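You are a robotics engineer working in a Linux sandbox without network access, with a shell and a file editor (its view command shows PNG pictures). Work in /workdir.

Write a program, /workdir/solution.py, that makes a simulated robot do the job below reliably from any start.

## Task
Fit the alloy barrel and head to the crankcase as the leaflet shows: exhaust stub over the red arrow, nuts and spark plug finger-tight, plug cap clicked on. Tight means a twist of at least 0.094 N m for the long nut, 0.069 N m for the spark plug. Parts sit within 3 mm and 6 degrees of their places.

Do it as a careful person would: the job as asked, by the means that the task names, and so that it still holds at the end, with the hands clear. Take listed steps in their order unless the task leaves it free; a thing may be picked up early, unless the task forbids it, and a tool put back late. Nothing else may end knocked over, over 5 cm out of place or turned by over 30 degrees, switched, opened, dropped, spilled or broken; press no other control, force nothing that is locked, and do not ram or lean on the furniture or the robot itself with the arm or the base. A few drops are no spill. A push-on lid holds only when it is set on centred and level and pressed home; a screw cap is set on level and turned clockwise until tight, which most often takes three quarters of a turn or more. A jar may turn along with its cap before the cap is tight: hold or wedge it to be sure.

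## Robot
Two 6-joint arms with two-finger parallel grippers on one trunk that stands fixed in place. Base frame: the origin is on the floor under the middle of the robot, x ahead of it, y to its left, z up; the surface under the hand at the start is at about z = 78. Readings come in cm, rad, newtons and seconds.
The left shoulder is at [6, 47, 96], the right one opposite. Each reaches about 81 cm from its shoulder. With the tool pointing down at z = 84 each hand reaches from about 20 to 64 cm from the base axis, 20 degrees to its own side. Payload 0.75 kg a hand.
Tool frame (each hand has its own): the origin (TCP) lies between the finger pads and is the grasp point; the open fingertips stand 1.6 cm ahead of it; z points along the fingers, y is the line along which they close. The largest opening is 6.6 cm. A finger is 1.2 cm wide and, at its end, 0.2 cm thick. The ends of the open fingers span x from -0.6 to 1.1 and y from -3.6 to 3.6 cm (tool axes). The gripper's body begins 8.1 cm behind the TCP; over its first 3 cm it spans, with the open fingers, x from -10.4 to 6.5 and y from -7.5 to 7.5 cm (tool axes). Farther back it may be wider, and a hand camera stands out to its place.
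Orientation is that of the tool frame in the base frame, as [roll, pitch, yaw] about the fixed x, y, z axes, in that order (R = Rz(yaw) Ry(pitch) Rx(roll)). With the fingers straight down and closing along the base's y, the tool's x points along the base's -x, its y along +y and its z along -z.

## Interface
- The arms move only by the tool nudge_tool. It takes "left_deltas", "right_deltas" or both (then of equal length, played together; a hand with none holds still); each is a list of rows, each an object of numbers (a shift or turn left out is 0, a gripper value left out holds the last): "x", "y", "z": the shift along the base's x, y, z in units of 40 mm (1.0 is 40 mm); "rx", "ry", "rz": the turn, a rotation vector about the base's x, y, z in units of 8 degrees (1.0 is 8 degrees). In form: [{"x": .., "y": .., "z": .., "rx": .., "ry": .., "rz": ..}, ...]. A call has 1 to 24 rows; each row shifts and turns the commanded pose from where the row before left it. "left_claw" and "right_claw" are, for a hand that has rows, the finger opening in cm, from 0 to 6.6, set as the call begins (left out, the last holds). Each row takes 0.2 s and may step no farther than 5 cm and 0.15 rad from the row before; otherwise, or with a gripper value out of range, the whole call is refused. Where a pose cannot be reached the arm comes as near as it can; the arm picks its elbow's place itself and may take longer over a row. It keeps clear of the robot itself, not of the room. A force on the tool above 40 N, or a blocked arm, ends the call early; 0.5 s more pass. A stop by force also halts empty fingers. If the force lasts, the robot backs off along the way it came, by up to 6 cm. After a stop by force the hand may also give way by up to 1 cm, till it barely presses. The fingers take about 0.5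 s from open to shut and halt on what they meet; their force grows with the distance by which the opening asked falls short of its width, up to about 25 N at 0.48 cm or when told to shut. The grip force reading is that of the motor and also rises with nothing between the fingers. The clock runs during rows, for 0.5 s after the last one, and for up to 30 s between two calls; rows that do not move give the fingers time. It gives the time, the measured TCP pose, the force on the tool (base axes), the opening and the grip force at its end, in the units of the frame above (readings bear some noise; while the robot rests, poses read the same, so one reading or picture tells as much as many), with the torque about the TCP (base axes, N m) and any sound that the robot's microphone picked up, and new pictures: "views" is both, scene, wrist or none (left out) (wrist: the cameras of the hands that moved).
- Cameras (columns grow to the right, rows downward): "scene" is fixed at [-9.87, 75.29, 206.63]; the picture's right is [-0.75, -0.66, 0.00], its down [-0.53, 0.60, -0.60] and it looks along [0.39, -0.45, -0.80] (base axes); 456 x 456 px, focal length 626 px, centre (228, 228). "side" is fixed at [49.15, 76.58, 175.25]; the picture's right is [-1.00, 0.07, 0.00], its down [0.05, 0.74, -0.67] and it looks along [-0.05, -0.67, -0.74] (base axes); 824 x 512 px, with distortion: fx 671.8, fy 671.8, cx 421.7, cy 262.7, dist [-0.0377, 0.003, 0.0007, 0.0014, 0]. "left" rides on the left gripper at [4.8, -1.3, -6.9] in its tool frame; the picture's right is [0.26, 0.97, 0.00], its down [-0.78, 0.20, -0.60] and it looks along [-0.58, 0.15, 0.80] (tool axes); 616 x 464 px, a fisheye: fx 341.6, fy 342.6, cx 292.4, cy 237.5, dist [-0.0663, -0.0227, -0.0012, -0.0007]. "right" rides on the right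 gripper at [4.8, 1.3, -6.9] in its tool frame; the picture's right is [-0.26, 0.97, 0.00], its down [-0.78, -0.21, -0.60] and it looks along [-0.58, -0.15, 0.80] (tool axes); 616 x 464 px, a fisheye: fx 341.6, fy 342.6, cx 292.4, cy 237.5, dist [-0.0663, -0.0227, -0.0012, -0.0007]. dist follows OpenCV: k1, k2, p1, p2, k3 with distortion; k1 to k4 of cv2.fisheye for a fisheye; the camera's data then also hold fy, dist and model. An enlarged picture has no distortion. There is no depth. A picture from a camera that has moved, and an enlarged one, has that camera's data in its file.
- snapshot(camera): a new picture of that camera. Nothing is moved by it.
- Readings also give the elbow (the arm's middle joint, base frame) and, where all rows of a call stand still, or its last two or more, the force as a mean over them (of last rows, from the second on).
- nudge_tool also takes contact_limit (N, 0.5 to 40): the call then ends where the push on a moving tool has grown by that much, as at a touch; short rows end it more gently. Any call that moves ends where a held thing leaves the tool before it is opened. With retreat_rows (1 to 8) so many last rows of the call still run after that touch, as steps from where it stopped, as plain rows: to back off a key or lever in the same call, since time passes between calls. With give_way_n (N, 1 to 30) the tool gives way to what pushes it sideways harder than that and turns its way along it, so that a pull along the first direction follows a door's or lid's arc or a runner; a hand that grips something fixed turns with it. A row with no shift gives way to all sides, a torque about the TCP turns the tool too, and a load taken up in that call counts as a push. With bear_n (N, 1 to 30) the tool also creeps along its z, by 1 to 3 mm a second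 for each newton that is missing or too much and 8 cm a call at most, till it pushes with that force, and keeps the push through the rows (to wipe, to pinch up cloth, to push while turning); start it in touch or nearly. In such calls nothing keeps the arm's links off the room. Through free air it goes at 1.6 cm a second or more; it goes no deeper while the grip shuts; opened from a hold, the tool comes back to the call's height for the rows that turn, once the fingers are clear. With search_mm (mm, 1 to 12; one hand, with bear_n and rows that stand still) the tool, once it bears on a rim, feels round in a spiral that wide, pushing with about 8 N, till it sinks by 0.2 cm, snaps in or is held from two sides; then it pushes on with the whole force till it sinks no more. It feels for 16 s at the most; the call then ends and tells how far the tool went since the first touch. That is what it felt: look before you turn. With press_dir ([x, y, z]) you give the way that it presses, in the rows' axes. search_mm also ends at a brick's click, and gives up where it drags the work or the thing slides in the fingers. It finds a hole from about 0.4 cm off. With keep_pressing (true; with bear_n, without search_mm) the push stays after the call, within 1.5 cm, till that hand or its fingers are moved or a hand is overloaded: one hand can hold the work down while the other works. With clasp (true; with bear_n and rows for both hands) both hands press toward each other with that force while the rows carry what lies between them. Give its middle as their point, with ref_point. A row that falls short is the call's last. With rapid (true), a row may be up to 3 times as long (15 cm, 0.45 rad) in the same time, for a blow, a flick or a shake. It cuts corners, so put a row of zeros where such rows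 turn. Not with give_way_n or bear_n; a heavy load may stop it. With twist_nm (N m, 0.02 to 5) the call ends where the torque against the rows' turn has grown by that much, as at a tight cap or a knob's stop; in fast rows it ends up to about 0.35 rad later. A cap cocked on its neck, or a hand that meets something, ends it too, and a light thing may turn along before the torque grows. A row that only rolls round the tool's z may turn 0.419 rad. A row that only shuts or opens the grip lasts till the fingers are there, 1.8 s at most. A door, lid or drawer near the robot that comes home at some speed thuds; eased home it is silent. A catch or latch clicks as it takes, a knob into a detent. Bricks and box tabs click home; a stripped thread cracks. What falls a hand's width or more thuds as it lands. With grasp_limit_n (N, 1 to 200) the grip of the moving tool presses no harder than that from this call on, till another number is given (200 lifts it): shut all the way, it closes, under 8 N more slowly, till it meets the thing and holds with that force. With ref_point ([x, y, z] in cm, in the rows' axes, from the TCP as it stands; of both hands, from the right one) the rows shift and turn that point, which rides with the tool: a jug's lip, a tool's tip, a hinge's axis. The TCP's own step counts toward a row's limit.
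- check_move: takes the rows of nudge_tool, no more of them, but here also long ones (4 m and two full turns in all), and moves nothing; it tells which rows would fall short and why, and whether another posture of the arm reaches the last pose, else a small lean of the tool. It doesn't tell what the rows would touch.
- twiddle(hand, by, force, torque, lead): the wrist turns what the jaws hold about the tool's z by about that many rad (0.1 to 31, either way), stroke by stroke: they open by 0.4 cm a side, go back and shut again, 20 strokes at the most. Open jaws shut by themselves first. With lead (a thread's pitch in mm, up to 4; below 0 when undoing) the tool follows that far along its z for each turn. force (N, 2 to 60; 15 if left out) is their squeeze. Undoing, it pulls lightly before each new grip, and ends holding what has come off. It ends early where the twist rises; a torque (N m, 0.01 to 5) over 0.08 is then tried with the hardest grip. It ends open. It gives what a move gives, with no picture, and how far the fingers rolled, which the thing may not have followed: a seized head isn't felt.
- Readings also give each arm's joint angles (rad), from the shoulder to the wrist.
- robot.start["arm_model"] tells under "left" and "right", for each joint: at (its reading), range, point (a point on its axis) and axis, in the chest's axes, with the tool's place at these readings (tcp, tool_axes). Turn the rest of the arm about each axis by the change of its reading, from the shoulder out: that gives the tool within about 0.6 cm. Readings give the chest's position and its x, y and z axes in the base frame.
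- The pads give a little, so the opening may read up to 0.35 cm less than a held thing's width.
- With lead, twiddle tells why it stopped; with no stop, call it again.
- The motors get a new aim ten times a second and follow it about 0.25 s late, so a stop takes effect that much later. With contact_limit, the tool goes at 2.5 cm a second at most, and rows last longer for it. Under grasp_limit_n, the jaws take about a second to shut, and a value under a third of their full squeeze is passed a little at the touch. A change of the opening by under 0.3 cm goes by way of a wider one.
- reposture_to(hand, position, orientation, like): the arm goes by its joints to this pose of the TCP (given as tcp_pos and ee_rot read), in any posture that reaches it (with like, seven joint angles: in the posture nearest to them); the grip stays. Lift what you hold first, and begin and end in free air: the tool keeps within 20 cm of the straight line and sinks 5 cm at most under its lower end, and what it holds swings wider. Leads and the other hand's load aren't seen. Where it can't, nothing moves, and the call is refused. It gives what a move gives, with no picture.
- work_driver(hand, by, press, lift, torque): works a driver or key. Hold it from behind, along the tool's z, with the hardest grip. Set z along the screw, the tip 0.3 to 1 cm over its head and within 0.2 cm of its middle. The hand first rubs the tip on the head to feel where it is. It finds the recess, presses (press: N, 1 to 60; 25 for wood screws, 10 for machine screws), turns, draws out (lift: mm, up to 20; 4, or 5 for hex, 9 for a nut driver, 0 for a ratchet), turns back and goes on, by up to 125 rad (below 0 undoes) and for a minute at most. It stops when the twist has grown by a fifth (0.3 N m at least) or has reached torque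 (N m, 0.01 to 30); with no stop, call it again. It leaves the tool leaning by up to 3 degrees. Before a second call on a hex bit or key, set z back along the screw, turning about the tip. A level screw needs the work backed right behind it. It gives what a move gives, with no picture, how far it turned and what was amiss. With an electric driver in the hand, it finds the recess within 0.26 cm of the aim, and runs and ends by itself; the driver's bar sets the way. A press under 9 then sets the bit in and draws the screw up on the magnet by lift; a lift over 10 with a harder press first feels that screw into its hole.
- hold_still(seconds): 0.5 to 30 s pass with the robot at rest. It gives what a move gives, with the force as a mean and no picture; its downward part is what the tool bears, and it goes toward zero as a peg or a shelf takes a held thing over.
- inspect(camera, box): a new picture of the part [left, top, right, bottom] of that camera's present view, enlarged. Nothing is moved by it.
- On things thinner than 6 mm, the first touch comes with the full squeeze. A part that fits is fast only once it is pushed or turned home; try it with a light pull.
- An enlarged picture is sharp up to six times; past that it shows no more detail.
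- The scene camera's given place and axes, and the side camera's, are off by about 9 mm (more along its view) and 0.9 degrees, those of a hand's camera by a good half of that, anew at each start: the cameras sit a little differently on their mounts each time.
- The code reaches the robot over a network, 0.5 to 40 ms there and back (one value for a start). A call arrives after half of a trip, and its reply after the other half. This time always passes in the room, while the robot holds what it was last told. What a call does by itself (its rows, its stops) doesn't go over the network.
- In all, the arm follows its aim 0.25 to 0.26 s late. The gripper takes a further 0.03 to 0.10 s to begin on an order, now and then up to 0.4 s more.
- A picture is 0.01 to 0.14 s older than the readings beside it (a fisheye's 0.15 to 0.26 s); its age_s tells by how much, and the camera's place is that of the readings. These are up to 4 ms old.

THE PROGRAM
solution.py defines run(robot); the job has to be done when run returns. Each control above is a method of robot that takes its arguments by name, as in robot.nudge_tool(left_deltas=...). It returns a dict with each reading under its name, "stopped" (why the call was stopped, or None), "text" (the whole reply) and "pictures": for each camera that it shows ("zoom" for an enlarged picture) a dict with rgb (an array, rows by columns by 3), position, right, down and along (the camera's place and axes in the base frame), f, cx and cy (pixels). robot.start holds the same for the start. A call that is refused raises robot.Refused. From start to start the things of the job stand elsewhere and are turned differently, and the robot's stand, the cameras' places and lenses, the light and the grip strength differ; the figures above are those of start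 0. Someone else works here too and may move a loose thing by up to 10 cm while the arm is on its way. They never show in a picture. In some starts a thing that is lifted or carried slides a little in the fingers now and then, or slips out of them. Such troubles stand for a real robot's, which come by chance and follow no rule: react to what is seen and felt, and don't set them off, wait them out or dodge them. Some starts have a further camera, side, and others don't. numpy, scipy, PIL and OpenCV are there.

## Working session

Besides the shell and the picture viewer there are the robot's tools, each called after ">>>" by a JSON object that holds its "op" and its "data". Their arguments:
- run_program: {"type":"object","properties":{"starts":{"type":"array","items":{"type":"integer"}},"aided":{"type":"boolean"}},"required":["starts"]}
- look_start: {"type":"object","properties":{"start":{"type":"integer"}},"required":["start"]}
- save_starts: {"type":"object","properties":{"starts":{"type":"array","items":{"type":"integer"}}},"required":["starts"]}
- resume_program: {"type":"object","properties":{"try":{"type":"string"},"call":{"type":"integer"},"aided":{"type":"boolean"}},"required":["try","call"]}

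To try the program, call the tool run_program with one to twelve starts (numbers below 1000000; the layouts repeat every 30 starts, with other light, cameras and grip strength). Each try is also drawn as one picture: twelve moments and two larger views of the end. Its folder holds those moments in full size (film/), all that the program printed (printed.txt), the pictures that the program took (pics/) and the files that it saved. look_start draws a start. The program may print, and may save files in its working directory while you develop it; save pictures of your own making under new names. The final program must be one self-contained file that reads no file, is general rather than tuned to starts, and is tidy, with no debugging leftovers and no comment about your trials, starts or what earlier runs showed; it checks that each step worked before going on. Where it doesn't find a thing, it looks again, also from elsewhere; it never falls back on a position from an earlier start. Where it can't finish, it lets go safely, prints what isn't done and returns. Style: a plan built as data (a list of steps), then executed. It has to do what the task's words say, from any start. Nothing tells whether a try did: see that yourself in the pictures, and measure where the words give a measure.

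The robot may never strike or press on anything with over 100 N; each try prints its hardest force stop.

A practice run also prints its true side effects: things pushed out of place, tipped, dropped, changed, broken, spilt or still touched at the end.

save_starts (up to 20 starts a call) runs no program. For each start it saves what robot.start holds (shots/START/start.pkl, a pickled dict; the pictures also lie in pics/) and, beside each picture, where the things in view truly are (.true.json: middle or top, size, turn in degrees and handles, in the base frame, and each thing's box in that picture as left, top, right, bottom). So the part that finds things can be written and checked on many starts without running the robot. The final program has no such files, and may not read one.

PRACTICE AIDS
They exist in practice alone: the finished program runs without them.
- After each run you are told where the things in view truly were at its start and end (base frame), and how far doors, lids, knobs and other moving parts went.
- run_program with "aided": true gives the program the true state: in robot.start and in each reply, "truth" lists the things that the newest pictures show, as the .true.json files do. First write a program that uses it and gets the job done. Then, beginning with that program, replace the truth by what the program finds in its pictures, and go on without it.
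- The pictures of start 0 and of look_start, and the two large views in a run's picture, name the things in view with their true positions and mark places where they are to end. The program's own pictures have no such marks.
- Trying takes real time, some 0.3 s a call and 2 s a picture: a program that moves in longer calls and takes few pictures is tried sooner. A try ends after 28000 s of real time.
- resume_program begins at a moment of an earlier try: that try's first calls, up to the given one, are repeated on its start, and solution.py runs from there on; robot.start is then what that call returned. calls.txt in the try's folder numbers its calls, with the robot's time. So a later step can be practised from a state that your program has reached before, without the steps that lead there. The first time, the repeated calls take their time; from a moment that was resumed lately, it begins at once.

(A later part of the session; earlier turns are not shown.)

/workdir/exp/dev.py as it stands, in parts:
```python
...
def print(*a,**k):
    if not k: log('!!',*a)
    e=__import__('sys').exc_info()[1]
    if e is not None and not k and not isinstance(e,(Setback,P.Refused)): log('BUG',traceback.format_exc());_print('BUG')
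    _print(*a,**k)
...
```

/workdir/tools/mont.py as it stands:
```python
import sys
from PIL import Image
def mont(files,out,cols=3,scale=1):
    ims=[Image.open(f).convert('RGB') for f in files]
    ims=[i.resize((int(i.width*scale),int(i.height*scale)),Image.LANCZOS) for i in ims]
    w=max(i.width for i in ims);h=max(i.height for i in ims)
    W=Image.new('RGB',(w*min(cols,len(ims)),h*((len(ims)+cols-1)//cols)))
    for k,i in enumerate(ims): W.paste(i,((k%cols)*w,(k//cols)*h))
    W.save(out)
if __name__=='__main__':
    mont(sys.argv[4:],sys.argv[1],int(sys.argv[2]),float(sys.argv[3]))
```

```bash
cd /workdir; cat src/d_shapes.py src/e_kinds.py
```

```text
# ---------------------------------------------------------------- shapes of the hand and the parts

TABLE, BOARD_TOP = 78.0, 79.2
BOARD_HALF = np.array([13.5, 31.5])
PEGS = [(-9, y, 0.3, 0.9) for y in (-7.5, -2.5, 2.5, 7.5)] + [(-5, 27.5, 0.6, 1.2), (4.5, 27.5, 1.35, 1.4)]
RISERS = [(-7.8, 14.5), (-7.8, 20.5), (6, 14.2), (6, 19.8)]
RISER_HEIGHT = 0.8
GASKET_RESTS = np.array([(-7.8, 17.5), (6, 17), (-6.6, -5), (-6.6, 0), (-6.6, 5)])     # on risers, or two pegs
LEAFLET = np.array([[x, y, z] for x, z in ((16, -1.2), (24.4, 25.5), (35, -1.2)) for y in (0, 48)])
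FOOT_HALF = np.array([7.46, 6.77])
STUDS = rectangle(2.8, 2.8)
PLATE_TOP, DECK, STUD_TOP = 1.09, 10.75, 20.1


def finger_corners(opening, depth):
    """The four corners of one finger's cross-section, this far behind its tip."""
    inner, outer = 0.106 * depth, min(0.165 + 0.458 * depth, 2.1 + 0.106 * depth)
    back, front = max(-0.15 - 0.369 * depth, -2.8), 0.856 + 0.192 * depth + 0.5 * (depth > 5.5)
    return np.array([[x, opening / 2 + y, TIP - depth] for x in (back, front) for y in (inner, outer)])


def fingers(opening):
    shape = Shape(0.12)
    for mirror in ([1, 1, 1], [1, -1, 1]):
        tip, middle, knee, root = (finger_corners(opening, d) * mirror for d in (0, 4, 5, 7.5))
        shape.solid(np.r_[tip, knee]).solid(np.r_[knee, root])
        shape.line(tip[0], tip[2]).line(tip[1], tip[3]).line(tip[2], tip[3])
        for k in (0, 3):
            shape.line(tip[k], middle[k])
    return shape


@functools.lru_cache(64)
def hand_balls(opening, outward):
    """Balls (middle, radius) that cover the hand, its body with some room to spare."""
    balls = [[x, y, -10, 2.5] for x in (-1.6, 1.6) for y in np.linspace(-6, 6, 7)]
    balls += [[5.4, -1.4 * outward, -7.8, 2.2], [-8.2, 0, -13, 4.1], [-4.5, 0, -13, 2.6]]
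    balls += [[0, 0, z, 4.0] for z in (-13.5, -17, -20)]
    for depth in (0, 0.5, 1, 1.6, 2.3, 3.1, 4, 5, 6, 7, 8.3):
        a, b, c, d = finger_corners(opening, depth)
        count = int(norm(a - c) / 0.9) + 2
        for x, y, z in np.r_[np.linspace(a, c, count), np.linspace(b, d, count)]:
            balls += [[x, y, z, 0.04 * depth], [x, -y, z, 0.04 * depth]]
    return np.array(balls)


def plate(half, corner, z0, z1, bore=None):
    """A square plate with round corners and a hole for each stud."""
    shape = Shape(0.3).loop(rectangle(half, half, corner), z1)
    for stud in STUDS:
        shape.circle(0.39, z1, stud)
    if bore:
        shape.circle(bore, z1)
    return shape.prism(rectangle(half, half, corner, steps=3), z0, z1)


def gasket_shape(half, corner, bore):
    shape, rim, hole = Shape(0.3), rectangle(half, half, corner, steps=3), ring(bore, 16, start=np.pi / 16)
    shape.edges = plate(half, corner, 0, 0.1, bore).edges
    for k in range(16):
        shape.prism(np.r_[rim[[k - 1, k]], hole[[k - 1, k]]], 0, 0.1)
    return shape


def hexagon(across, z0, z1):
    """A hexagon that rests, and is best held, across y."""
    corners = ring(across / 3 ** 0.5, 6, start=np.pi / 6)
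    shape = Shape(0.12).loop(corners, z0).loop(corners, z1).prism(corners, z0, z1)
    for corner in corners:
        shape.line([*corner, z0], [*corner, z1])
    return shape


def fixtures_shape():
    """What stands on and round the parts board, from the middle of the board's top."""
    shape = Shape(1.0)
    for x, y, radius, height in PEGS:
        shape.prism(ring(radius, 6, (x, y)), 0, height)
    for centre in RISERS:
        shape.prism(rectangle(1.9, 0.65, centre=centre), 0, RISER_HEIGHT)
    for xs, ys, top in [((-28, -3), (-73, -53), 13),      # vice
                        ((11, 32), (-65, -42), -0.6),     # rag
                        ((24, 60), (-73, 0), 22)]:        # tins and bottles
        shape.prism(np.array(list(itertools.product(xs, ys))), -2, top)
    return shape.solid(LEAFLET)


def workplace_shape():
    board, table = rectangle(*BOARD_HALF), rectangle(39, 82, centre=(21, 9))
    return fixtures_shape().loop(board, 0).prism(board, -2, 0).prism(table, -8, TABLE - BOARD_TOP)


def crankcase_shape():
    foot, deck = rectangle(*FOOT_HALF), rectangle(3.9, 3.9, 1.0)
    shape = Shape(0.35).loop(foot, PLATE_TOP).loop(foot, 0.22).prism(foot, 0.22, PLATE_TOP)
    shape.loop(np.array([[1.655, -4.74], [-1.655, -4.74], [0, -6.58]]), PLATE_TOP)
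    for bolt in rectangle(6.4, 5.7):
        shape.circle(0.39, 1.37, bolt)
    shape.prism(rectangle(3.5, 4.2), PLATE_TOP, 6.79).prism(rectangle(3.9, 3.9, 1.0, steps=3), 6.79, DECK)
    shape.loop(deck, DECK).loop(deck, 6.79).circle(2.52, DECK)
    shape.cone(1.99, DECK, 1.99, 14.2).prism(ring(1.6, 10), 14.2, 14.9)
    for stud in STUDS:
        shape.cone(0.258, DECK, 0.258, STUD_TOP - 0.18, stud).circle(0.19, STUD_TOP - 0.08, stud)
    for side in (1, -1):
        shaft = Shape(0.2).cone(0.75, 4.8, 0.59, 6.19).circle(0.59, 6.19).prism(ring(1.6, 8), 3, 4.8)
        shape.add(shaft, frame([0, 0, 5.05], side * EX, EZ))
    return shape


def stub_shape():
    pipe = Shape(0.15).cone(1.34, 5.0, 1.34, 6.89).circle(1.34, 6.89).prism(ring(1.34, 10), 3, 5)
    return Shape(0.15).add(pipe, frame([0, 0, 4.14], -EY, EX))


def barrel_shape():
    shape = plate(4.67, 1.55, 7.67, 8.0, bore=2.06)
    for z in 2.87 + 0.718 * np.arange(7):
        shape.add(Shape(0.6).loop(rectangle(4.68, 4.68, 1.55), z + 0.08), np.eye(4))
        shape.prism(rectangle(4.68, 4.68, 1.55, steps=3), z - 0.08, z + 0.08)
    flange = rectangle(3.95, 3.95, 1.1, steps=3)
    shape.loop(flange, 1.38).prism(flange, 1.38, 2.02).prism(ring(3.3, 8), 2, 7.7)
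    return shape.prism(ring(2.4, 12), 0, 1.4).add(stub_shape(), np.eye(4))


def head_shape():
    shape = plate(4.695, 1.6, 0, 1.147).loop(rectangle(4.695, 4.695, 1.6), 0)
    shape.cone(1.066, 1.147, 1.066, 1.784).circle(1.066, 1.784).circle(0.53, 1.784).circle(0.53, 0)
    for stud in STUDS:
        shape.circle(0.39, 0, stud)
    fins = [(x, side * 3.145, 1.425) for x in (-1.295, 0, 1.295) for side in (1, -1)]
    fins += [(side * x, 0, half) for x, half in ((2.8, 1.49), (4.347, 3.285)) for side in (1, -1)]
    for x, y, half in fins:
        outline = rectangle(0.116, half, centre=(x, y))
        shape.loop(outline, 2.94).prism(outline, 1.147, 2.94)
    return shape


def nut_shape():
    return hexagon(1.3, 0, 3.0).circle(0.34, 0).circle(0.34, 3.0)


def plug_shape():
    shape = hexagon(1.6, 1.9, 2.83).cone(0.48, 0, 0.48, 1.2).cone(0.775, 1.2, 0.775, 1.9).circle(0.775, 1.2)
    shape.cone(0.56, 2.83, 0.56, 5.25).circle(0.56, 2.83).cone(0.56, 5.25, 0.45, 5.69).circle(0.45, 5.69)
    return shape.cone(0.275, 5.69, 0.275, 6.3).circle(0.245, 6.39).circle(0.46, -0.02)


def cap_shape():
    shape = Shape(0.12).cone(1.1, 0, 1.1, 0.85).circle(1.1, 0.02).circle(1.1, 0.85)
    shape.cone(1.1, 0.85, 0.95, 1.1).circle(0.95, 1.1).cone(0.95, 1.1, 0.95, 4.0)
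    return shape.cone(0.95, 4.0, 0.5, 4.97).circle(0.5, 4.97)
# ---------------------------------------------------------------- kinds of things, and how to hold them

# A way to hold a thing: the tool's pose in its frame, its pose in the shut tool, its width between the
# fingers, their opening on the way, how poor a hold it is, what the hold is good for, how much
# deeper the fingers go if nothing stops them, and how far one of them is then slid under the thing.
Pinch = collections.namedtuple("Pinch", "pose grip width opening cost use deeper under", defaults=[0.0, 0.0])
TO_DRAG, TO_CARRY, TO_STAND, TO_MOUNT = range(-1, 3)
LYING = turn(EX * np.pi / 2)
CORNERS_UP = [LYING @ flat(0, 0, -0.57, yaw * DEG) for yaw in (36, -36, 144, -144)]     # the head on edge


def pinches(point, yaws, width, spare, pitches, mount=-1, cost=0.0, depth=0.0, skew=0):
    """The fingers close along y on a point, this deep from their tips, and pitch about that line; the
    whole is turned by each yaw (degrees). With a pitch up to mount the thing can be mounted. Fingers
    that come askew turn the thing square as they shut."""
    hands = [(pitch, turn(EZ * flip) @ turn(EY * (np.pi + pitch * DEG)) @ shift(EZ * depth - PAD))
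             for flip in (0, np.pi) for pitch in pitches]
    places, askew = [turn(EZ * yaw * DEG) @ shift(point) for yaw in yaws], turn(EX * skew * DEG)
    return [Pinch(place @ askew @ hand, inv(place @ hand), width, min(width + 2 * spare, FULL_OPENING),
                  cost + abs(pitch) / 150 + abs(skew) / 15, int(abs(pitch) <= mount) + int(abs(pitch) <= 50))
            for place in places for pitch, hand in hands]


def carrying(holds, pose, **changes):
    """Holds that were laid out for a thing in a pose, and are only good for moving it."""
    return [pinch._replace(pose=inv(pose) @ pinch.pose, grip=pinch.grip @ pose, use=TO_CARRY, **changes)
            for pinch in holds]


def rod_pinches(width, height, others, steepest=135):
    """Ways to hold a small part: along its axis with the fingertips at a height, or anyhow at others."""
    holds = pinches(EZ * height, (0, 60, 120), width, 0.8, [0], mount=0)
    holds += pinches(EZ * height, (20, 40, 80, 100, 140, 160), width, 0.8, [0], mount=0, cost=0.4)
    styles = [(0.8, 0.4, 0, 0.2), (0.4, 0.15, 0, 1.2), (0.9, 0.3, 25, 0.2), (0.9, 0.3, -25, 0.2),
              (1.1, 0.15, 40, 0.5), (1.1, 0.15, -40, 0.5)]
    for (spare, depth, skew, cost), z, yaw in itertools.product(styles, others, range(0, 180, 15)):
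        holds += pinches(EZ * z, [yaw], width, spare, np.arange(-steepest, steepest + 1, 7.5), depth=depth,
                         skew=skew, cost=cost + 0.2 * (yaw % 60 > 0) + 0.4 * abs(z - others[0]))
    return holds


def nut_pinches():
    """From either end, since both are alike; or, as a last resort where it lies, by its two ends."""
    holds, over = rod_pinches(1.3, 1.7, (1.6, 2.3, 0.9), 90), shift(0, 0, 3.0) @ turn(EX * np.pi)
    holds += [pinch._replace(pose=over @ pinch.pose) for pinch in holds]
    for pitch, yaw in itertools.product(range(-48, 49, 3), range(-24, 25, 6)):
        holds += carrying(pinches([pitch / 90, 0, 0.35], [yaw], 3.1, 0.45, [pitch], cost=3 + abs(yaw) / 40),
                          LYING @ shift(0, 0, -1.5), deeper=0.55)
    return holds


def gasket_pinches(rim, bore):
    """Between two studs' holes, with a finger in the bore. Unless the tips have room to reach below it,
    the hand must stand square on it; else it can only drag it, with both tips in the bore."""
    yaws = [side + aside for side in range(0, 360, 90) for aside in (-15, 15)]
    holds = [pinch._replace(deeper=0.35)
             for pinch in pinches([0, (rim + bore) / 2, 0.02], yaws, rim - bore, 0.55, [0], mount=0, cost=1.0)]
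    for pitch in range(-40, 41, 10):
        corner = 0.54 * abs(math.sin(pitch * DEG))
        holds += [pinch._replace(deeper=0.7 - below) for below in (0.55, 0.25) for pinch in pinches(
            [0, (rim + bore) / 2, corner - below], yaws, rim - bore, 0.55, [pitch], mount=20, cost=1.1 - 2 * below)]
        holds += [pinch._replace(use=TO_DRAG, deeper=1.5) for skew in (0, 20, -20) for pinch in pinches(
            EZ * (corner + 0.3), range(0, 180, 20), 0.0, 0.1, [pitch], skew=skew)]
    return holds


def barrel_pinches():
    """By the wall, with a finger in the bore, which lets a pitched finger in only a little way."""
    holds = pinches([0, 3.82, 6.3], range(0, 360, 90), 3.65, 0.8, (-10, 0, 10), mount=10, depth=0.15)
    for pitch, aside, skew in itertools.product((15, 22, 30, 38, -15, -22, -30, -38), (0, 20, -20), (0, 8, -8)):
        holds += pinches([-pitch / 55, 3.65, 7.0], range(aside, 340, 90), 3.95, 0.7, [pitch], mount=15,
                         cost=0.5 + abs(pitch) / 20 + abs(aside) / 40, skew=skew)
    return holds


def head_pinches():
    """Across the inner fins, or by the two at one side; if it has fallen over, by a corner of its plate."""
    pitches = range(-40, 41, 10)
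    holds = pinches(EZ * 2.05, [90], 5.83, 0.5, pitches, mount=20, depth=0.15)
    for skew in (0, -15):
        holds += pinches([0, 3.57, 1.7], (90, 270), 1.78, 0.45, pitches, cost=1.5, skew=skew)
    for pose in CORNERS_UP:
        for skew in (0, 20, -20):
            holds += carrying(pinches(EZ * 4.2, [0], 1.15, 1.3, pitches, cost=2.0, skew=skew), pose)
        for skew, radius, spare in ((-46, 4.9, 2.0), (-58, 4.2, 2.4)):
            holds += carrying(pinches(EZ * radius, [0], 1.15, spare, pitches[1:-1], cost=2.0, depth=0.2, skew=skew),
                              pose, under=2.0)
    return holds


def stud_pinches():
    """By the root of a stud, from outside."""
    around = pinches(EZ * (DECK + 1.8), range(0, 180, 15), 0.55, 0.7, (30, -30, 38, -38, 46, -46, 54, -54), depth=1.0)
    return [pinch._replace(pose=shift(*stud, 0) @ pinch.pose, grip=pinch.grip @ shift(*-stud, 0),
                           cost=unit(pinch.pose[:2, 2]) @ unit(stud))
            for stud in STUDS for pinch in around if unit(pinch.pose[:2, 2]) @ unit(stud) < -0.4]


class Kind:
    """A sort of thing: its shape, the turn after which it looks alike, and how it is held and rests.
    Its bulk is what fingers meet: the shape, and a disc (radius, bottom, top) where it has a rim."""

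    def __init__(self, name, shape, period=360, colour=None, holds=(), foot=0.0, lying=None, rim=None, weight=0.0):
        self.name, self.shape, self.period, self.colour = name, shape, period * DEG, colour
        self.holds, self.foot, self.weight = holds, foot, weight
        self.pinches = Pinch(*map(np.array, zip(*holds))) if holds else None     # the holds as arrays
        self.bulk = Shape(1.0).add(shape, np.eye(4))
        if rim:
            self.bulk.prism(ring(rim[0] + 0.1, 20), *rim[1:])
        corners = np.concatenate(shape.solids)
        self.height = corners[:, 2].max()
        self.radius = norm(corners[:, :2], axis=1).max()
        self.fair = 0.58 if self.radius < 2 else 0.7      # the merit of a fit that counts as finding it
        self.middle = EZ * self.height / 2
        self.size = norm(corners - self.middle, axis=1).max()
        self.rests = [np.eye(4)] + ([] if lying is None else [lying @ shift(-self.middle)])
        points = np.concatenate(self.bulk.solids + [shape.edges[:, :3]])
        self.skin = points[np.unique(points // 0.8, axis=0, return_index=True)[1]]

    def grounded(self, pose):
        """A pose, shifted so that the thing rests on the level zero with its middle over the origin."""
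        return shift(*-apply(pose, self.middle)[:2], -apply(pose, self.skin)[:, 2].min()) @ pose


FIXTURES = fixtures_shape()
STUB = stub_shape().prism(rectangle(4.68, 4.68, 1.55, steps=3), 2.8, 8.0)      # with the fins that hide it
WORKPLACE = Kind("board", workplace_shape())
CRANKCASE = Kind("crankcase", crankcase_shape(), 360, "blue", stud_pinches())
BASE_GASKET = Kind("base gasket", gasket_shape(3.891, 0.99, 2.551), 90, "green",
                   gasket_pinches(4.85, 2.55), foot=4.9, rim=(4.85, 0, 0.1))
HEAD_GASKET = Kind("copper head gasket", gasket_shape(3.585, 0.8, 2.096), 90, "copper",
                   gasket_pinches(4.55, 2.1), foot=4.6, rim=(4.55, 0, 0.1))
BARREL = Kind("alloy barrel", barrel_shape(), 360, "metal", barrel_pinches(), foot=3.2, rim=(5.65, 1.4, 8.0),
              weight=4.5)
HEAD = Kind("cylinder head", head_shape(), 180, "metal", head_pinches(), foot=5.7, rim=(5.65, 0, 1.15), weight=2.8)
NUT = Kind("long nut", nut_shape(), 60, "brass", nut_pinches(), foot=1.5, lying=shift(0, 0, 0.65) @ LYING)
PLUG = Kind("spark plug", plug_shape(), 60, "metal", rod_pinches(1.05, 3.3, (3.6, 4.6)), foot=1.5,
            lying=shift(0, 0, 0.77) @ turn(EX * 95 * DEG) @ turn(EZ * 30 * DEG))
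CAP = Kind("plug cap", cap_shape(), 0, "red", rod_pinches(1.95, 2.4, (2.2, 3.4)), foot=1.8,
           lying=shift(0, 0, 1.0) @ LYING)
ENGINE = Kind("finished engine", CRANKCASE.shape, rim=(6.2, DECK, 22.0))
GASKETS = [BASE_GASKET, HEAD_GASKET]
PARTS = GASKETS + [BARREL, HEAD, NUT, NUT, NUT, NUT, PLUG, CAP]
```

```bash
cd /workdir; R=runs/058_start669; python3 tools/mont.py /tmp/m.png 3 1.0 $R/o_0210.jpg $R/o_0211.jpg $R/o_0278.jpg $R/o_0281.jpg $R/o_0288.jpg $R/o_0324.jpg; python3 -c "
import cv2;print(cv2.imread('/tmp/m.png').shape)"
```

```text
(1232, 1848, 3)
```

View /tmp/m.png

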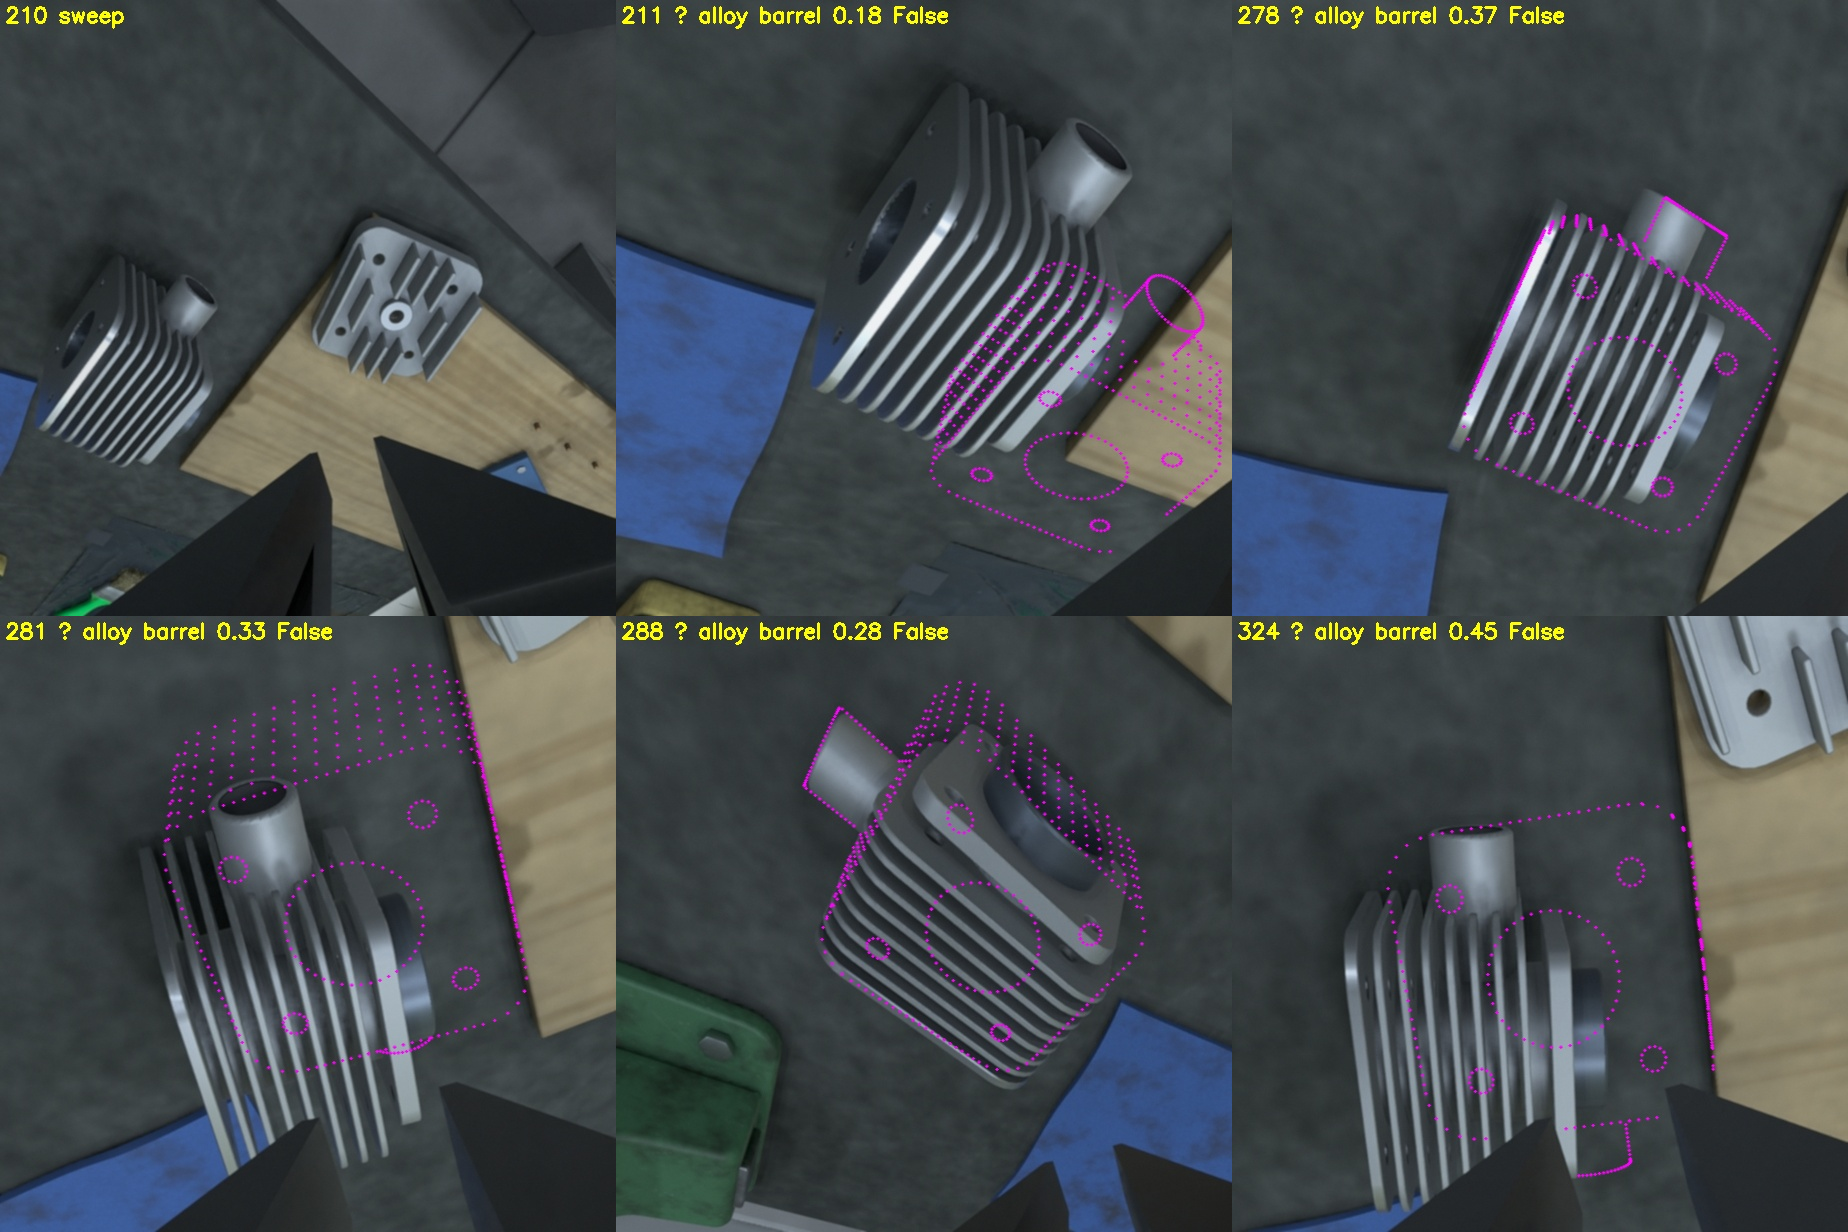

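```bash
cd /workdir; cat src/j_hands.py
```

```text
# ---------------------------------------------------------------- handling

CLEAR = 2.5             # how far the fingers, or a load, rise above what they leave
SWING = 0.025           # rad that the crankcase turns per cm drawn, for each cm of lever
NEAR = 47.3             # from the right shoulder: as far as the hand can work upright on the engine


def strain(q):
    """How awkward a posture is: stretched out, near the wrist's straight line, or much twisted."""
    return (2 * max(0, 0.85 - q[2]) + 2 * max(0, 0.6 - q[4]) + 0.3 * abs(q[3]) + 0.05 * abs(q[5])
            + 2 * max(0, abs(q[5]) - 2.5))


def rise_over(kind, pose, tool):
    """How far the tool must rise from a grasp to be clear of the thing."""
    top = apply(pose, kind.skin)[:, 2].max()
    return top - apply(tool, EZ * TIP)[2] + CLEAR


def foot_gaps(poses, points):
    """The distances of points from the crankcase's foot, for each of its poses."""
    local = np.array([apply(inv(pose), points)[:, :2] for pose in poses])
    return norm(np.maximum(np.abs(local) - FOOT_HALF, 0), axis=2)


def towed(pose, stud, goals):
    """The poses, a centimetre apart, through which the crankcase goes when drawn toward these goals."""
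    poses = [pose]
    for goal in goals:
        while norm(goal[:2] - pose[:2, 3]) > 0.6 and len(poses) < 60:
            step, pivot = unit((goal - pose[:3, 3]) * [1, 1, 0]), apply(pose, stud)
            pose = shift(step) @ spun(pose, SWING * np.cross(pivot - pose[:3, 3], step)[2], pivot)
            poses.append(pose)
    return poses


class Hands:
    """Picks things up, puts them down, and draws the crankcase along."""

    def __init__(self, scene, sight):
        self.scene, self.sight = scene, sight
        self.right = scene.arms[0]
        self.lane = []          # the poses through which the crankcase is still to go

    # -- planning

    def grasps(self, arm, thing, pose, use=TO_CARRY, also=()):
        """The pinches by which an arm can take a thing at a pose, the best first."""
        scene, kind = self.scene, thing.kind
        things = (scene.standing() if thing is scene.engine else scene.standing(thing)) + list(also)
        loose = [other for other in things if other not in (scene.board, thing)]
        numbers = np.flatnonzero(kind.pinches.use == use if use == TO_DRAG else kind.pinches.use >= use)
        tools = pose @ kind.pinches.pose[numbers]
        wrists = tools[:, :3, 3] - HAND_LENGTH * tools[:, :3, 2] - arm.shoulder
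        slants = np.abs(tools[:, 2, 1]) * (kind.pinches.under[numbers] == 0)
        failures = sum(np.abs(tools[:, :3, 1] @ miss[:3, 1]) + tools[:, :3, 2] @ miss[:3, 2] > 1.93
                       for miss in thing.misses)
        costs = kind.pinches.cost[numbers] + 2 * (tools[:, 2, 2] + slants) + 1.5 * failures
        likely = (tools[:, 2, 2] < -0.5) & (slants < 0.52) & (norm(wrists, axis=1) < 61.5) & (failures < 3)
        order = np.argsort(np.where(likely, costs, np.inf), kind="stable")[:likely.sum()]
        for batch in np.split(order, range(40, len(order), 40)):
            ranked = []
            for k in batch[scene.might_fit(arm, tools[batch], kind.pinches.opening[numbers[batch]], things)]:
                pinch, q = kind.holds[numbers[k]], arm.solve(tools[k])
                if q is not None:
                    tight = max(0, 1.2 - scene.clearance(arm, q, pinch.opening, None, loose))
                    ranked.append((costs[k] + strain(q) + 2 * tight + kind.weight * max(0, 0.95 - q[2]), k, pinch))
            for _, k, pinch in sorted(ranked):
                if scene.reach(arm, tools[k], rise_over(kind, pose, tools[k]), pinch.opening, things) is not None:
                    yield pinch

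    def gettable(self, thing, pose=None, also=()):
        pose = thing.pose if pose is None else pose
        return any(next(self.grasps(arm, thing, pose, also=also), None) for arm in self.scene.arms)

    def finished(self):
        """The engine as it will stand in the end."""
        return Thing(ENGINE, self.lane[-1] if self.lane else self.scene.engine.pose)

    def spots(self, arm, thing):
        """Free places where an arm could leave a thing for the right hand, the best first."""
        scene, kind = self.scene, thing.kind
        local = level_grid((-12, -63), (12.1, 24), 1.0, 0.0).reshape(-1, 3)
        inside = (BOARD_HALF - np.abs(local[:, :2])).min(axis=1)
        local[inside < 0, 2] = TABLE - BOARD_TOP
        local = local[((inside > kind.foot + 0.5) | (inside < -min(kind.radius, 5) - 1.5))
                      & (FIXTURES.gap(local) > kind.foot + 0.7)]
        if kind in GASKETS:
            local = np.r_[local, at_height(GASKET_RESTS, RISER_HEIGHT)]
        points = apply(scene.board.pose, local)
        reach, from_left = (norm((points - other.shoulder)[:, :2], axis=1) for other in scene.arms)
        room = foot_gaps([scene.engine.pose] + self.lane, points).min(axis=0)
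        for other in scene.standing(thing, scene.board, scene.engine):
            outline = apply(other.pose, other.kind.skin)[:, :2]
            room = np.minimum(room, cKDTree(outline).query(points[:, :2])[0])
        room += local[:, 2].clip(0) - min(kind.radius, 6)
        costs = (0.03 * norm(points - thing.middle(), axis=1) + 0.3 * np.maximum(0, 5 - room)
                 + 0.1 * np.maximum(0, -6 - local[:, 0]) + 0.1 * np.maximum(0, reach - 52)
                 + 0.3 * np.maximum(0, 15 - norm((points - self.finished().middle())[:, :2], axis=1)))
        if arm is self.right:
            free = (room > 1.5) & (reach > 30) & (reach < 66)
            costs += 0.2 * np.maximum(0, 82 - from_left)
        else:
            free = (room > 1.5) & (from_left < 75) & (reach < 72)
            costs += 0.3 * np.maximum(0, np.maximum(reach, from_left) - 64)
        costs += kind.weight * (0.03 * local[:, 1] + 0.1 * np.maximum(0, reach - 38))
        return points[free][np.argsort(costs[free])]

    def placing(self, arm, thing, grip, opening, spots, rest, use=None):
        """A pose at one of these spots in which an arm can put a thing down, and from which the right
        hand can take it for a use, if one is named; None if there is no such pose."""
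        scene, things = self.scene, self.scene.standing(thing)
        for spot in spots if (rest @ inv(grip))[2, 2] < -0.55 else ():
            yaws = np.arange(0, 360, 15) * DEG if tilt_of(rest) < 1 or use is None else (
                self.right.bearing(spot) + np.arange(-130, -40, 20) * DEG)
            poses = [flat(*spot, yaw) @ rest for yaw in yaws]
            ranked = [(strain(q), k) for k, q in enumerate(arm.solve(pose @ inv(grip)) for pose in poses)
                      if q is not None]
            for pose in [poses[k] for _, k in sorted(ranked)[:6]]:
                tool = shift(0, 0, 1.2 if thing.kind in GASKETS else 0.6) @ pose @ inv(grip)
                if (scene.reach(arm, tool, rise_over(thing.kind, pose, tool), opening, things) is not None
                        and (use is None or next(self.grasps(self.right, thing, pose, use, [self.finished()]), None))):
                    return pose
        return None

    def setting(self, arm, thing, choice):
        """A pinch among these, and a pose at which the thing can be put down with it: upright if
        that can be done, else lying with its top toward the right shoulder, or tilted so that it
        settles upright. Raised spots come first."""
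        spots, rests = self.spots(arm, thing), thing.kind.rests
        aims = [(rests[0], TO_MOUNT), (rests[0], TO_STAND)] + [(rest, TO_STAND) for rest in rests[1:]]
        if thing.kind is HEAD:
            aims += [(HEAD.grounded(turn(-EX * lean * DEG) @ pose), None) for lean in (50, 35) for pose in CORNERS_UP]
        batches = spots[spots[:, 2] > BOARD_TOP + 0.5], spots[:8:2], spots[8:50:3], spots[50:250:8]
        for aim, batch, pinch in itertools.product(aims, batches, choice):
            pose = self.placing(arm, thing, pinch.grip, pinch.opening, batch, *aim)
            if pose is not None:
                return pinch, pose
        return None, None

    # -- doing

    @staticmethod
    def missed(thing, how):
        """A setback after which a thing has to be looked for anew."""
        thing.lose()
        return Setback(how)

    def approach(self, arm, thing, pinch):
        """Lowers the fingers round a thing, after a look from just above it; gives the pose aimed at."""
        planned = thing.pose
        rise = rise_over(thing.kind, planned, planned @ pinch.pose)
        arm.jaws(pinch.opening)
        self.scene.go(arm, arm.solve(shift(0, 0, rise) @ planned @ pinch.pose))
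        if not self.sight.measure(arm, thing):
            raise self.missed(thing, f"the {thing.kind.name} is not where it was")
        grasp = thing.pose @ pinch.pose
        if max(np.divide(apart(planned, thing.pose), (0.8, 0.3))) > 1 and self.scene.reach(
                arm, grasp, rise, pinch.opening, self.scene.standing(thing)) is None:
            raise Setback(f"the {thing.kind.name} has to be taken in another way")
        thing.misses.append(grasp)
        rise = rise_over(thing.kind, thing.pose, grasp)
        if apart(planned, thing.pose)[1] > 0.5:
            self.scene.go(arm, arm.solve(shift(0, 0, rise) @ grasp))
        arm.poise(shift(0, 0, rise - CLEAR + 0.5 + pinch.under) @ grasp, 0.12, EZ * TIP)
        if arm.sink(grasp[2, 3] - pinch.deeper, 5.0 if pinch.deeper else 7.0) > 0.45 + pinch.deeper:
            arm.lift(rise)
            raise Setback(f"the fingers do not get down round the {thing.kind.name}")
        if pinch.use == TO_MOUNT and not pinch.deeper:
            arm.settle(grasp, 0.08, EZ * TIP, tries=6)
        if pinch.under:
            grasp = shift(pinch.under * unit((thing.middle() - grasp[:3, 3]) * [1, 1, 0])) @ grasp
            arm.straight(grasp, 2.0)
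        return grasp

    def pick(self, arm, thing, pinch):
        grasp = self.approach(arm, thing, pinch)
        grip = inv(arm.tool()) @ grasp @ pinch.grip
        arm.jaws(0)
        if not -0.45 < arm.opening - pinch.width < 0.55 + 1.2 * pinch.under:
            arm.jaws(pinch.opening)
            arm.lift(rise_over(thing.kind, thing.pose, grasp))
            raise self.missed(thing, f"the fingers missed the {thing.kind.name}")
        centring = (inv(arm.tool()) @ grasp @ shift(EZ * TIP))[1, 3]
        arm.held, arm.grip, arm.pinch = thing, shift(0, -centring, 0) @ grip, pinch
        thing.rest_on(None)
        thing.misses.clear()
        self.sight.calibration.marks.clear()

    def take(self, arm, thing, pinch):
        self.pick(arm, thing, pinch)
        arm.hoist(CLEAR + 1.5 + 0.5 * thing.kind.weight)
        self.scene.back_off(arm)
        self.check_grip(arm)

    def has_lost(self, arm):
        """Notes, and tells, whether the load has left the fingers."""
        thing = arm.held
        if arm.opening < max(0.4, 0.5 * arm.pinch.width) and thing is not self.scene.engine:
            thing.pose, arm.held = arm.tool() @ arm.grip, None
            thing.lose()
        return arm.held is None

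    def check_grip(self, arm):
        """Makes sure that the load is still in the fingers, and sees how it sits there."""
        name = arm.held.kind.name
        if self.has_lost(arm):
            raise Setback(f"the {name} slipped out of the fingers")
        return self.sight.measure_grip(arm)

    def let_go(self, arm, opening):
        arm.held.pose, arm.held = arm.tool() @ arm.grip, None
        arm.jaws(opening)

    def release(self, arm):
        """Opens the fingers and draws them off upward."""
        above = shift(0, 0, rise_over(arm.held.kind, arm.tool() @ arm.grip, arm.tool())) @ arm.tool()
        self.let_go(arm, arm.pinch.opening)
        arm.straight(above, 5.0)

    def place_for(self, arm):
        """A pose near the right arm in which the load can be put down; if need be, just as it hangs."""
        thing = arm.held
        _, pose = self.setting(arm, thing, [arm.pinch._replace(grip=arm.grip)])
        if pose is None:
            rest = thing.kind.grounded(turn(EY * 160 * DEG) @ arm.grip)
            pose = self.placing(arm, thing, arm.grip, arm.pinch.opening, self.spots(arm, thing)[::5], rest)
        if pose is None:
            raise Setback(f"there is no place to put the {thing.kind.name} down")
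        return pose

    def put_down(self, arm):
        """Sets the load down at a free place, which is chosen anew if the load slides on the way."""
        thing = arm.held
        for _ in range(3):
            pose, grip = self.place_for(arm), arm.grip
            self.scene.go(arm, arm.solve(shift(0, 0, CLEAR + 0.5) @ pose @ inv(grip), 0.05))
            self.check_grip(arm)
            if max(np.divide(apart(grip, arm.grip), (1.0, 0.12))) < 1:
                break
        tool = pose @ inv(arm.grip)
        arm.poise(shift(0, 0, 1) @ tool, 0.3, tries=4)
        arm.sink(tool[2, 3] - 0.15, 5.0)
        self.release(arm)
        thing.pose = pose
        if not self.sight.measure(arm, thing):
            thing.lose()

    def free_hands(self):
        for arm in self.scene.arms:
            if arm.held:
                self.put_down(arm)

    def drags(self, thing):
        """Arms, pinches and shifts by which a gasket can be drawn to where a hand can take it."""
        scene, start = self.scene, thing.middle()
        obstacles = cKDTree(np.concatenate([scene.pegs()] + [
            apply(other.pose, other.kind.skin) for other in scene.standing(thing, scene.board)])[:, :2])
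        for arm in scene.nearest_arms(start):
            choice = list(itertools.islice(self.grasps(arm, thing, thing.pose, TO_DRAG), 8))
            for spot in sorted(self.spots(arm, thing), key=lambda spot: norm(spot - start))[:200:2] if choice else ():
                gaps = obstacles.query(np.linspace(start, spot, 15)[:, :2])[0]
                heading = unit((spot - start) * [1, 1, 0])
                if (spot[2] < start[2] and gaps.min() > min(gaps[0] - 0.2, thing.kind.foot)
                        and self.gettable(thing, flat(*spot, yaw_of(thing.pose)))):
                    way = shift(heading * (norm(spot - start) + 2.5))
                    for pinch in choice:
                        path = arm.line(thing.pose @ pinch.pose, way @ thing.pose @ pinch.pose)
                        if path and all(scene.clearance(arm, q, 0.2, None, scene.standing(thing)) > 0 for q in path):
                            yield arm, pinch, way

    def drag(self, thing, arm, pinch, way):
        """Draws a gasket along, with the fingertips bearing lightly on the board inside it."""
        self.approach(arm, thing, pinch)
        lead = arm.lead()
        arm.lift(-0.7, 3.0)
        arm.straight(way @ arm.tool(), 3.0)
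        arm.ease(lead)
        arm.lift(CLEAR + 2)
        thing.pose = way @ thing.pose
        thing.lose()

    def shift_over(self, thing):
        """Takes a thing with either hand, and puts it down within the right arm's reach. Where that
        cannot be done, it moves something that crowds the thing, or the place that both hands reach."""
        scene = self.scene
        drag = None if self.gettable(thing) else next(self.drags(thing), None)
        if drag:
            return self.drag(thing, *drag)
        crowded = scene.board.pose[:3, 3] * [0.95, 0, 1] if self.gettable(thing) else thing.middle()
        others = [other for other in scene.standing(scene.board, scene.engine, thing)
                  if other.carrier is None and norm(other.middle() - crowded) < 13 + other.kind.radius]
        for mover in [thing] + sorted(others, key=lambda other: norm(other.middle() - crowded)):
            for use, arm in itertools.product((TO_STAND, TO_CARRY), scene.nearest_arms(mover.middle())):
                unlike = {}
                for pinch in itertools.islice(self.grasps(arm, mover, mover.pose, use), 150):
                    unlike.setdefault(tuple((pinch.grip[:3, 2] * 8).round()), pinch)
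                pinch, _ = self.setting(arm, mover, list(unlike.values()))
                if pinch:
                    self.take(arm, mover, pinch)
                    return self.put_down(arm)
        thing.misses.clear()
        raise self.missed(thing, f"neither hand can get at the {thing.kind.name}")

    def fetch(self, thing, usable):
        """Gets a thing into the right hand with a usable grip, moving it about first if need be."""
        for _ in range(10):
            if self.right.held is thing and usable(self.right.grip, self.right.pinch):
                return
            self.free_hands()
            self.sight.find([thing])
            if thing.kind is BARREL and tilt_of(thing.pose) < 1.2:
                self.sight.find_stub(thing)
            pinch = next((pinch for pinch in self.grasps(self.right, thing, thing.pose, TO_MOUNT)
                          if usable(pinch.grip, pinch)), None)
            if pinch:
                self.take(self.right, thing, pinch)
            else:
                self.shift_over(thing)
        raise Setback(f"the {thing.kind.name} will not sit well in the fingers")

    # -- the crankcase, which is too heavy to lift

    def leading_stud(self, goal):
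        """The stud, in the crankcase's frame, that best faces both a goal and the right arm."""
        back = inv(self.scene.engine.pose)
        heading = unit(apply(back, [goal, self.right.shoulder])[:, :2]).sum(axis=0)
        return np.r_[STUDS[np.argmax(STUDS @ heading)], DECK]

    def within_reach(self):
        return norm((self.scene.engine.middle() - self.right.shoulder)[:2]) < NEAR

    def overhang(self):
        """How far the crankcase's foot stands out over the board's rim."""
        corners = apply(self.scene.engine.pose, at_height(rectangle(*FOOT_HALF), 0))
        return -min(map(self.scene.inside_board, corners))

    def lanes(self):
        """Ways that bring the crankcase near the right arm, past the board's pegs, with their costs."""
        scene, start = self.scene, self.scene.engine.pose
        here = scene.on_board(start[:3, 3])
        if self.within_reach():
            yield 4 * max(0, 7 - scene.inside_board(start[:3, 3])), [start]
        for local in level_grid((-7.5, -25.5), (6.1, 0), 1.5, 0.0).reshape(-1, 3):
            goal = apply(scene.board.pose, local)
            if not 36 < norm((goal - self.right.shoulder)[:2]) < NEAR - 1.2 or norm(local - here) < 1.5:
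                continue
            for bend in (0, 0.6):
                goals = [apply(scene.board.pose, here + bend * (local - here) * [0.3, 1, 0]), goal]
                poses = towed(start, self.leading_stud(np.mean(goals, axis=0)), goals)
                gaps = foot_gaps(poses, scene.pegs())
                tight = np.maximum(0, np.minimum(gaps[0], 2.5) - gaps.min(axis=0)).max()
                yield len(poses) + 20 * tight + 4 * max(0, 9.5 - scene.inside_board(goal)), poses

    def plan_lane(self):
        """Chooses the crankcase's way; gives the things that it would sweep along or shut in, and those
        that the board would push off the table if a foot of the crankcase caught on its rim."""
        scene, engine = self.scene, self.scene.engine
        start, parts, options = engine.pose, scene.standing(scene.board, engine), []
        stuck = [thing for thing in parts if not self.gettable(thing)]
        for cost, poses in self.lanes():
            gaps = [foot_gaps(poses, apply(thing.pose, thing.kind.skin)).min(axis=1) for thing in parts]
            swept = [thing for thing, gap in zip(parts, gaps)
                     if gap.min() < min(gap[0] - 0.3, 1.5 + 0.25 * thing.kind.height) or gap[-1] <= 0]
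            options.append((cost + sum(30 if thing in stuck else 6 for thing in swept), poses, swept))
        best = (np.inf, [], [])
        for cost, poses, swept in sorted(options, key=lambda option: option[0])[:60]:
            if cost < best[0]:
                engine.pose = poses[-1]
                cost += 60 * sum(not self.gettable(thing) for thing in stuck)
                best = min(best, (cost, poses, swept), key=lambda option: option[0])
        engine.pose, self.lane = start, best[1]
        if not self.lane:
            raise Setback("the board has no place within the right arm's reach")
        exposed = [thing for thing in parts if self.overhang() > 4 and len(self.lane) > 1
                   and scene.on_board(thing.middle())[0] < -BOARD_HALF[0]]
        return [thing for thing in parts if thing not in stuck
                and (thing in best[2] + exposed or not self.gettable(thing, also=[self.finished()]))]

    def tow(self):
        """Draws the crankcase by a stud, one stroke along its lane; if it can be, with one finger
        behind the stud, so that little depends on friction."""
        scene, arm, engine = self.scene, self.right, self.scene.engine
        choice = list(self.grasps(arm, engine, engine.pose))
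        for length, behind in ((9, 0.93), (9, 0.83), (5, 0.83), (9, 0.65), (9, 0), (5, 0), (3, 0)):
            poses = self.lane[:length + 1]
            stud = self.leading_stud(poses[-1][:3, 3])
            track = np.array([apply(pose, stud) - apply(poses[0], stud) for pose in poses[1:]])
            for pinch in choice:
                grasp = engine.pose @ pinch.pose
                if norm(pinch.pose[:2, 3] - stud[:2]) < 2 and abs(grasp[:3, 1] @ unit(track[-1])) >= behind and all(
                        q is not None and scene.clearance(arm, q, things=scene.standing(engine)) > 0.5
                        for q in (arm.solve(shift(way) @ grasp) for way in track)):
                    return self.stroke(pinch, stud, track, yaw_of(poses[-1] @ inv(poses[0])))
        engine.misses.clear()
        raise Setback("no stud of the crankcase can be reached")

    def stroke(self, pinch, stud, track, swing):
        """Draws a stud along a track, and sees where that has left the crankcase. One that overhangs
        the board is tipped forward, which lifts its hind feet over the rim."""
        arm, engine = self.right, self.scene.engine
        self.pick(arm, engine, pinch)
        lead, start, to_tip = arm.lead(), arm.tool(), self.overhang() > 0.7
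        tip = turn(np.cross(engine.pose[:3, 2], EZ + 0.06 * unit(track[-1])) @ start[:3, :3])
        try:
            for way in track:
                goal = shift(*(way - (arm.tool() - start)[:3, 3])[:2], 0) @ arm.tool()
                if to_tip and arm.line(arm.tool() @ tip, shift(track[-1]) @ start @ tip):
                    goal, to_tip = goal @ tip, False
                arm.straight(goal, 3.0)
            arm.ease(lead)
        finally:
            self.release(arm)
            pivot = apply(engine.pose, stud)
            level = flat(*pivot, yaw_of(engine.pose) + swing) @ shift(-stud)
            poses = [spun(level, angle * DEG, pivot) for angle in sorted(range(-42, 43, 7), key=abs)]
            if not self.sight.relocate(arm, engine, poses, False, 1.5):
                engine.lose()

    def draw_near(self):
        """Brings the crankcase to where the right hand can work on it from straight above."""
        self.free_hands()
        for _ in range(24):
            self.sight.find([self.scene.engine] + [part for part in self.scene.parts if part.last is not None])
            in_the_way = self.plan_lane()
            if in_the_way:
                self.shift_over(max(in_the_way, key=lambda thing: thing.kind.size))
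            elif len(self.lane) > 1:
                self.tow()
            else:
                self.lane = []
                return
        raise Setback("the crankcase does not come within reach")
```

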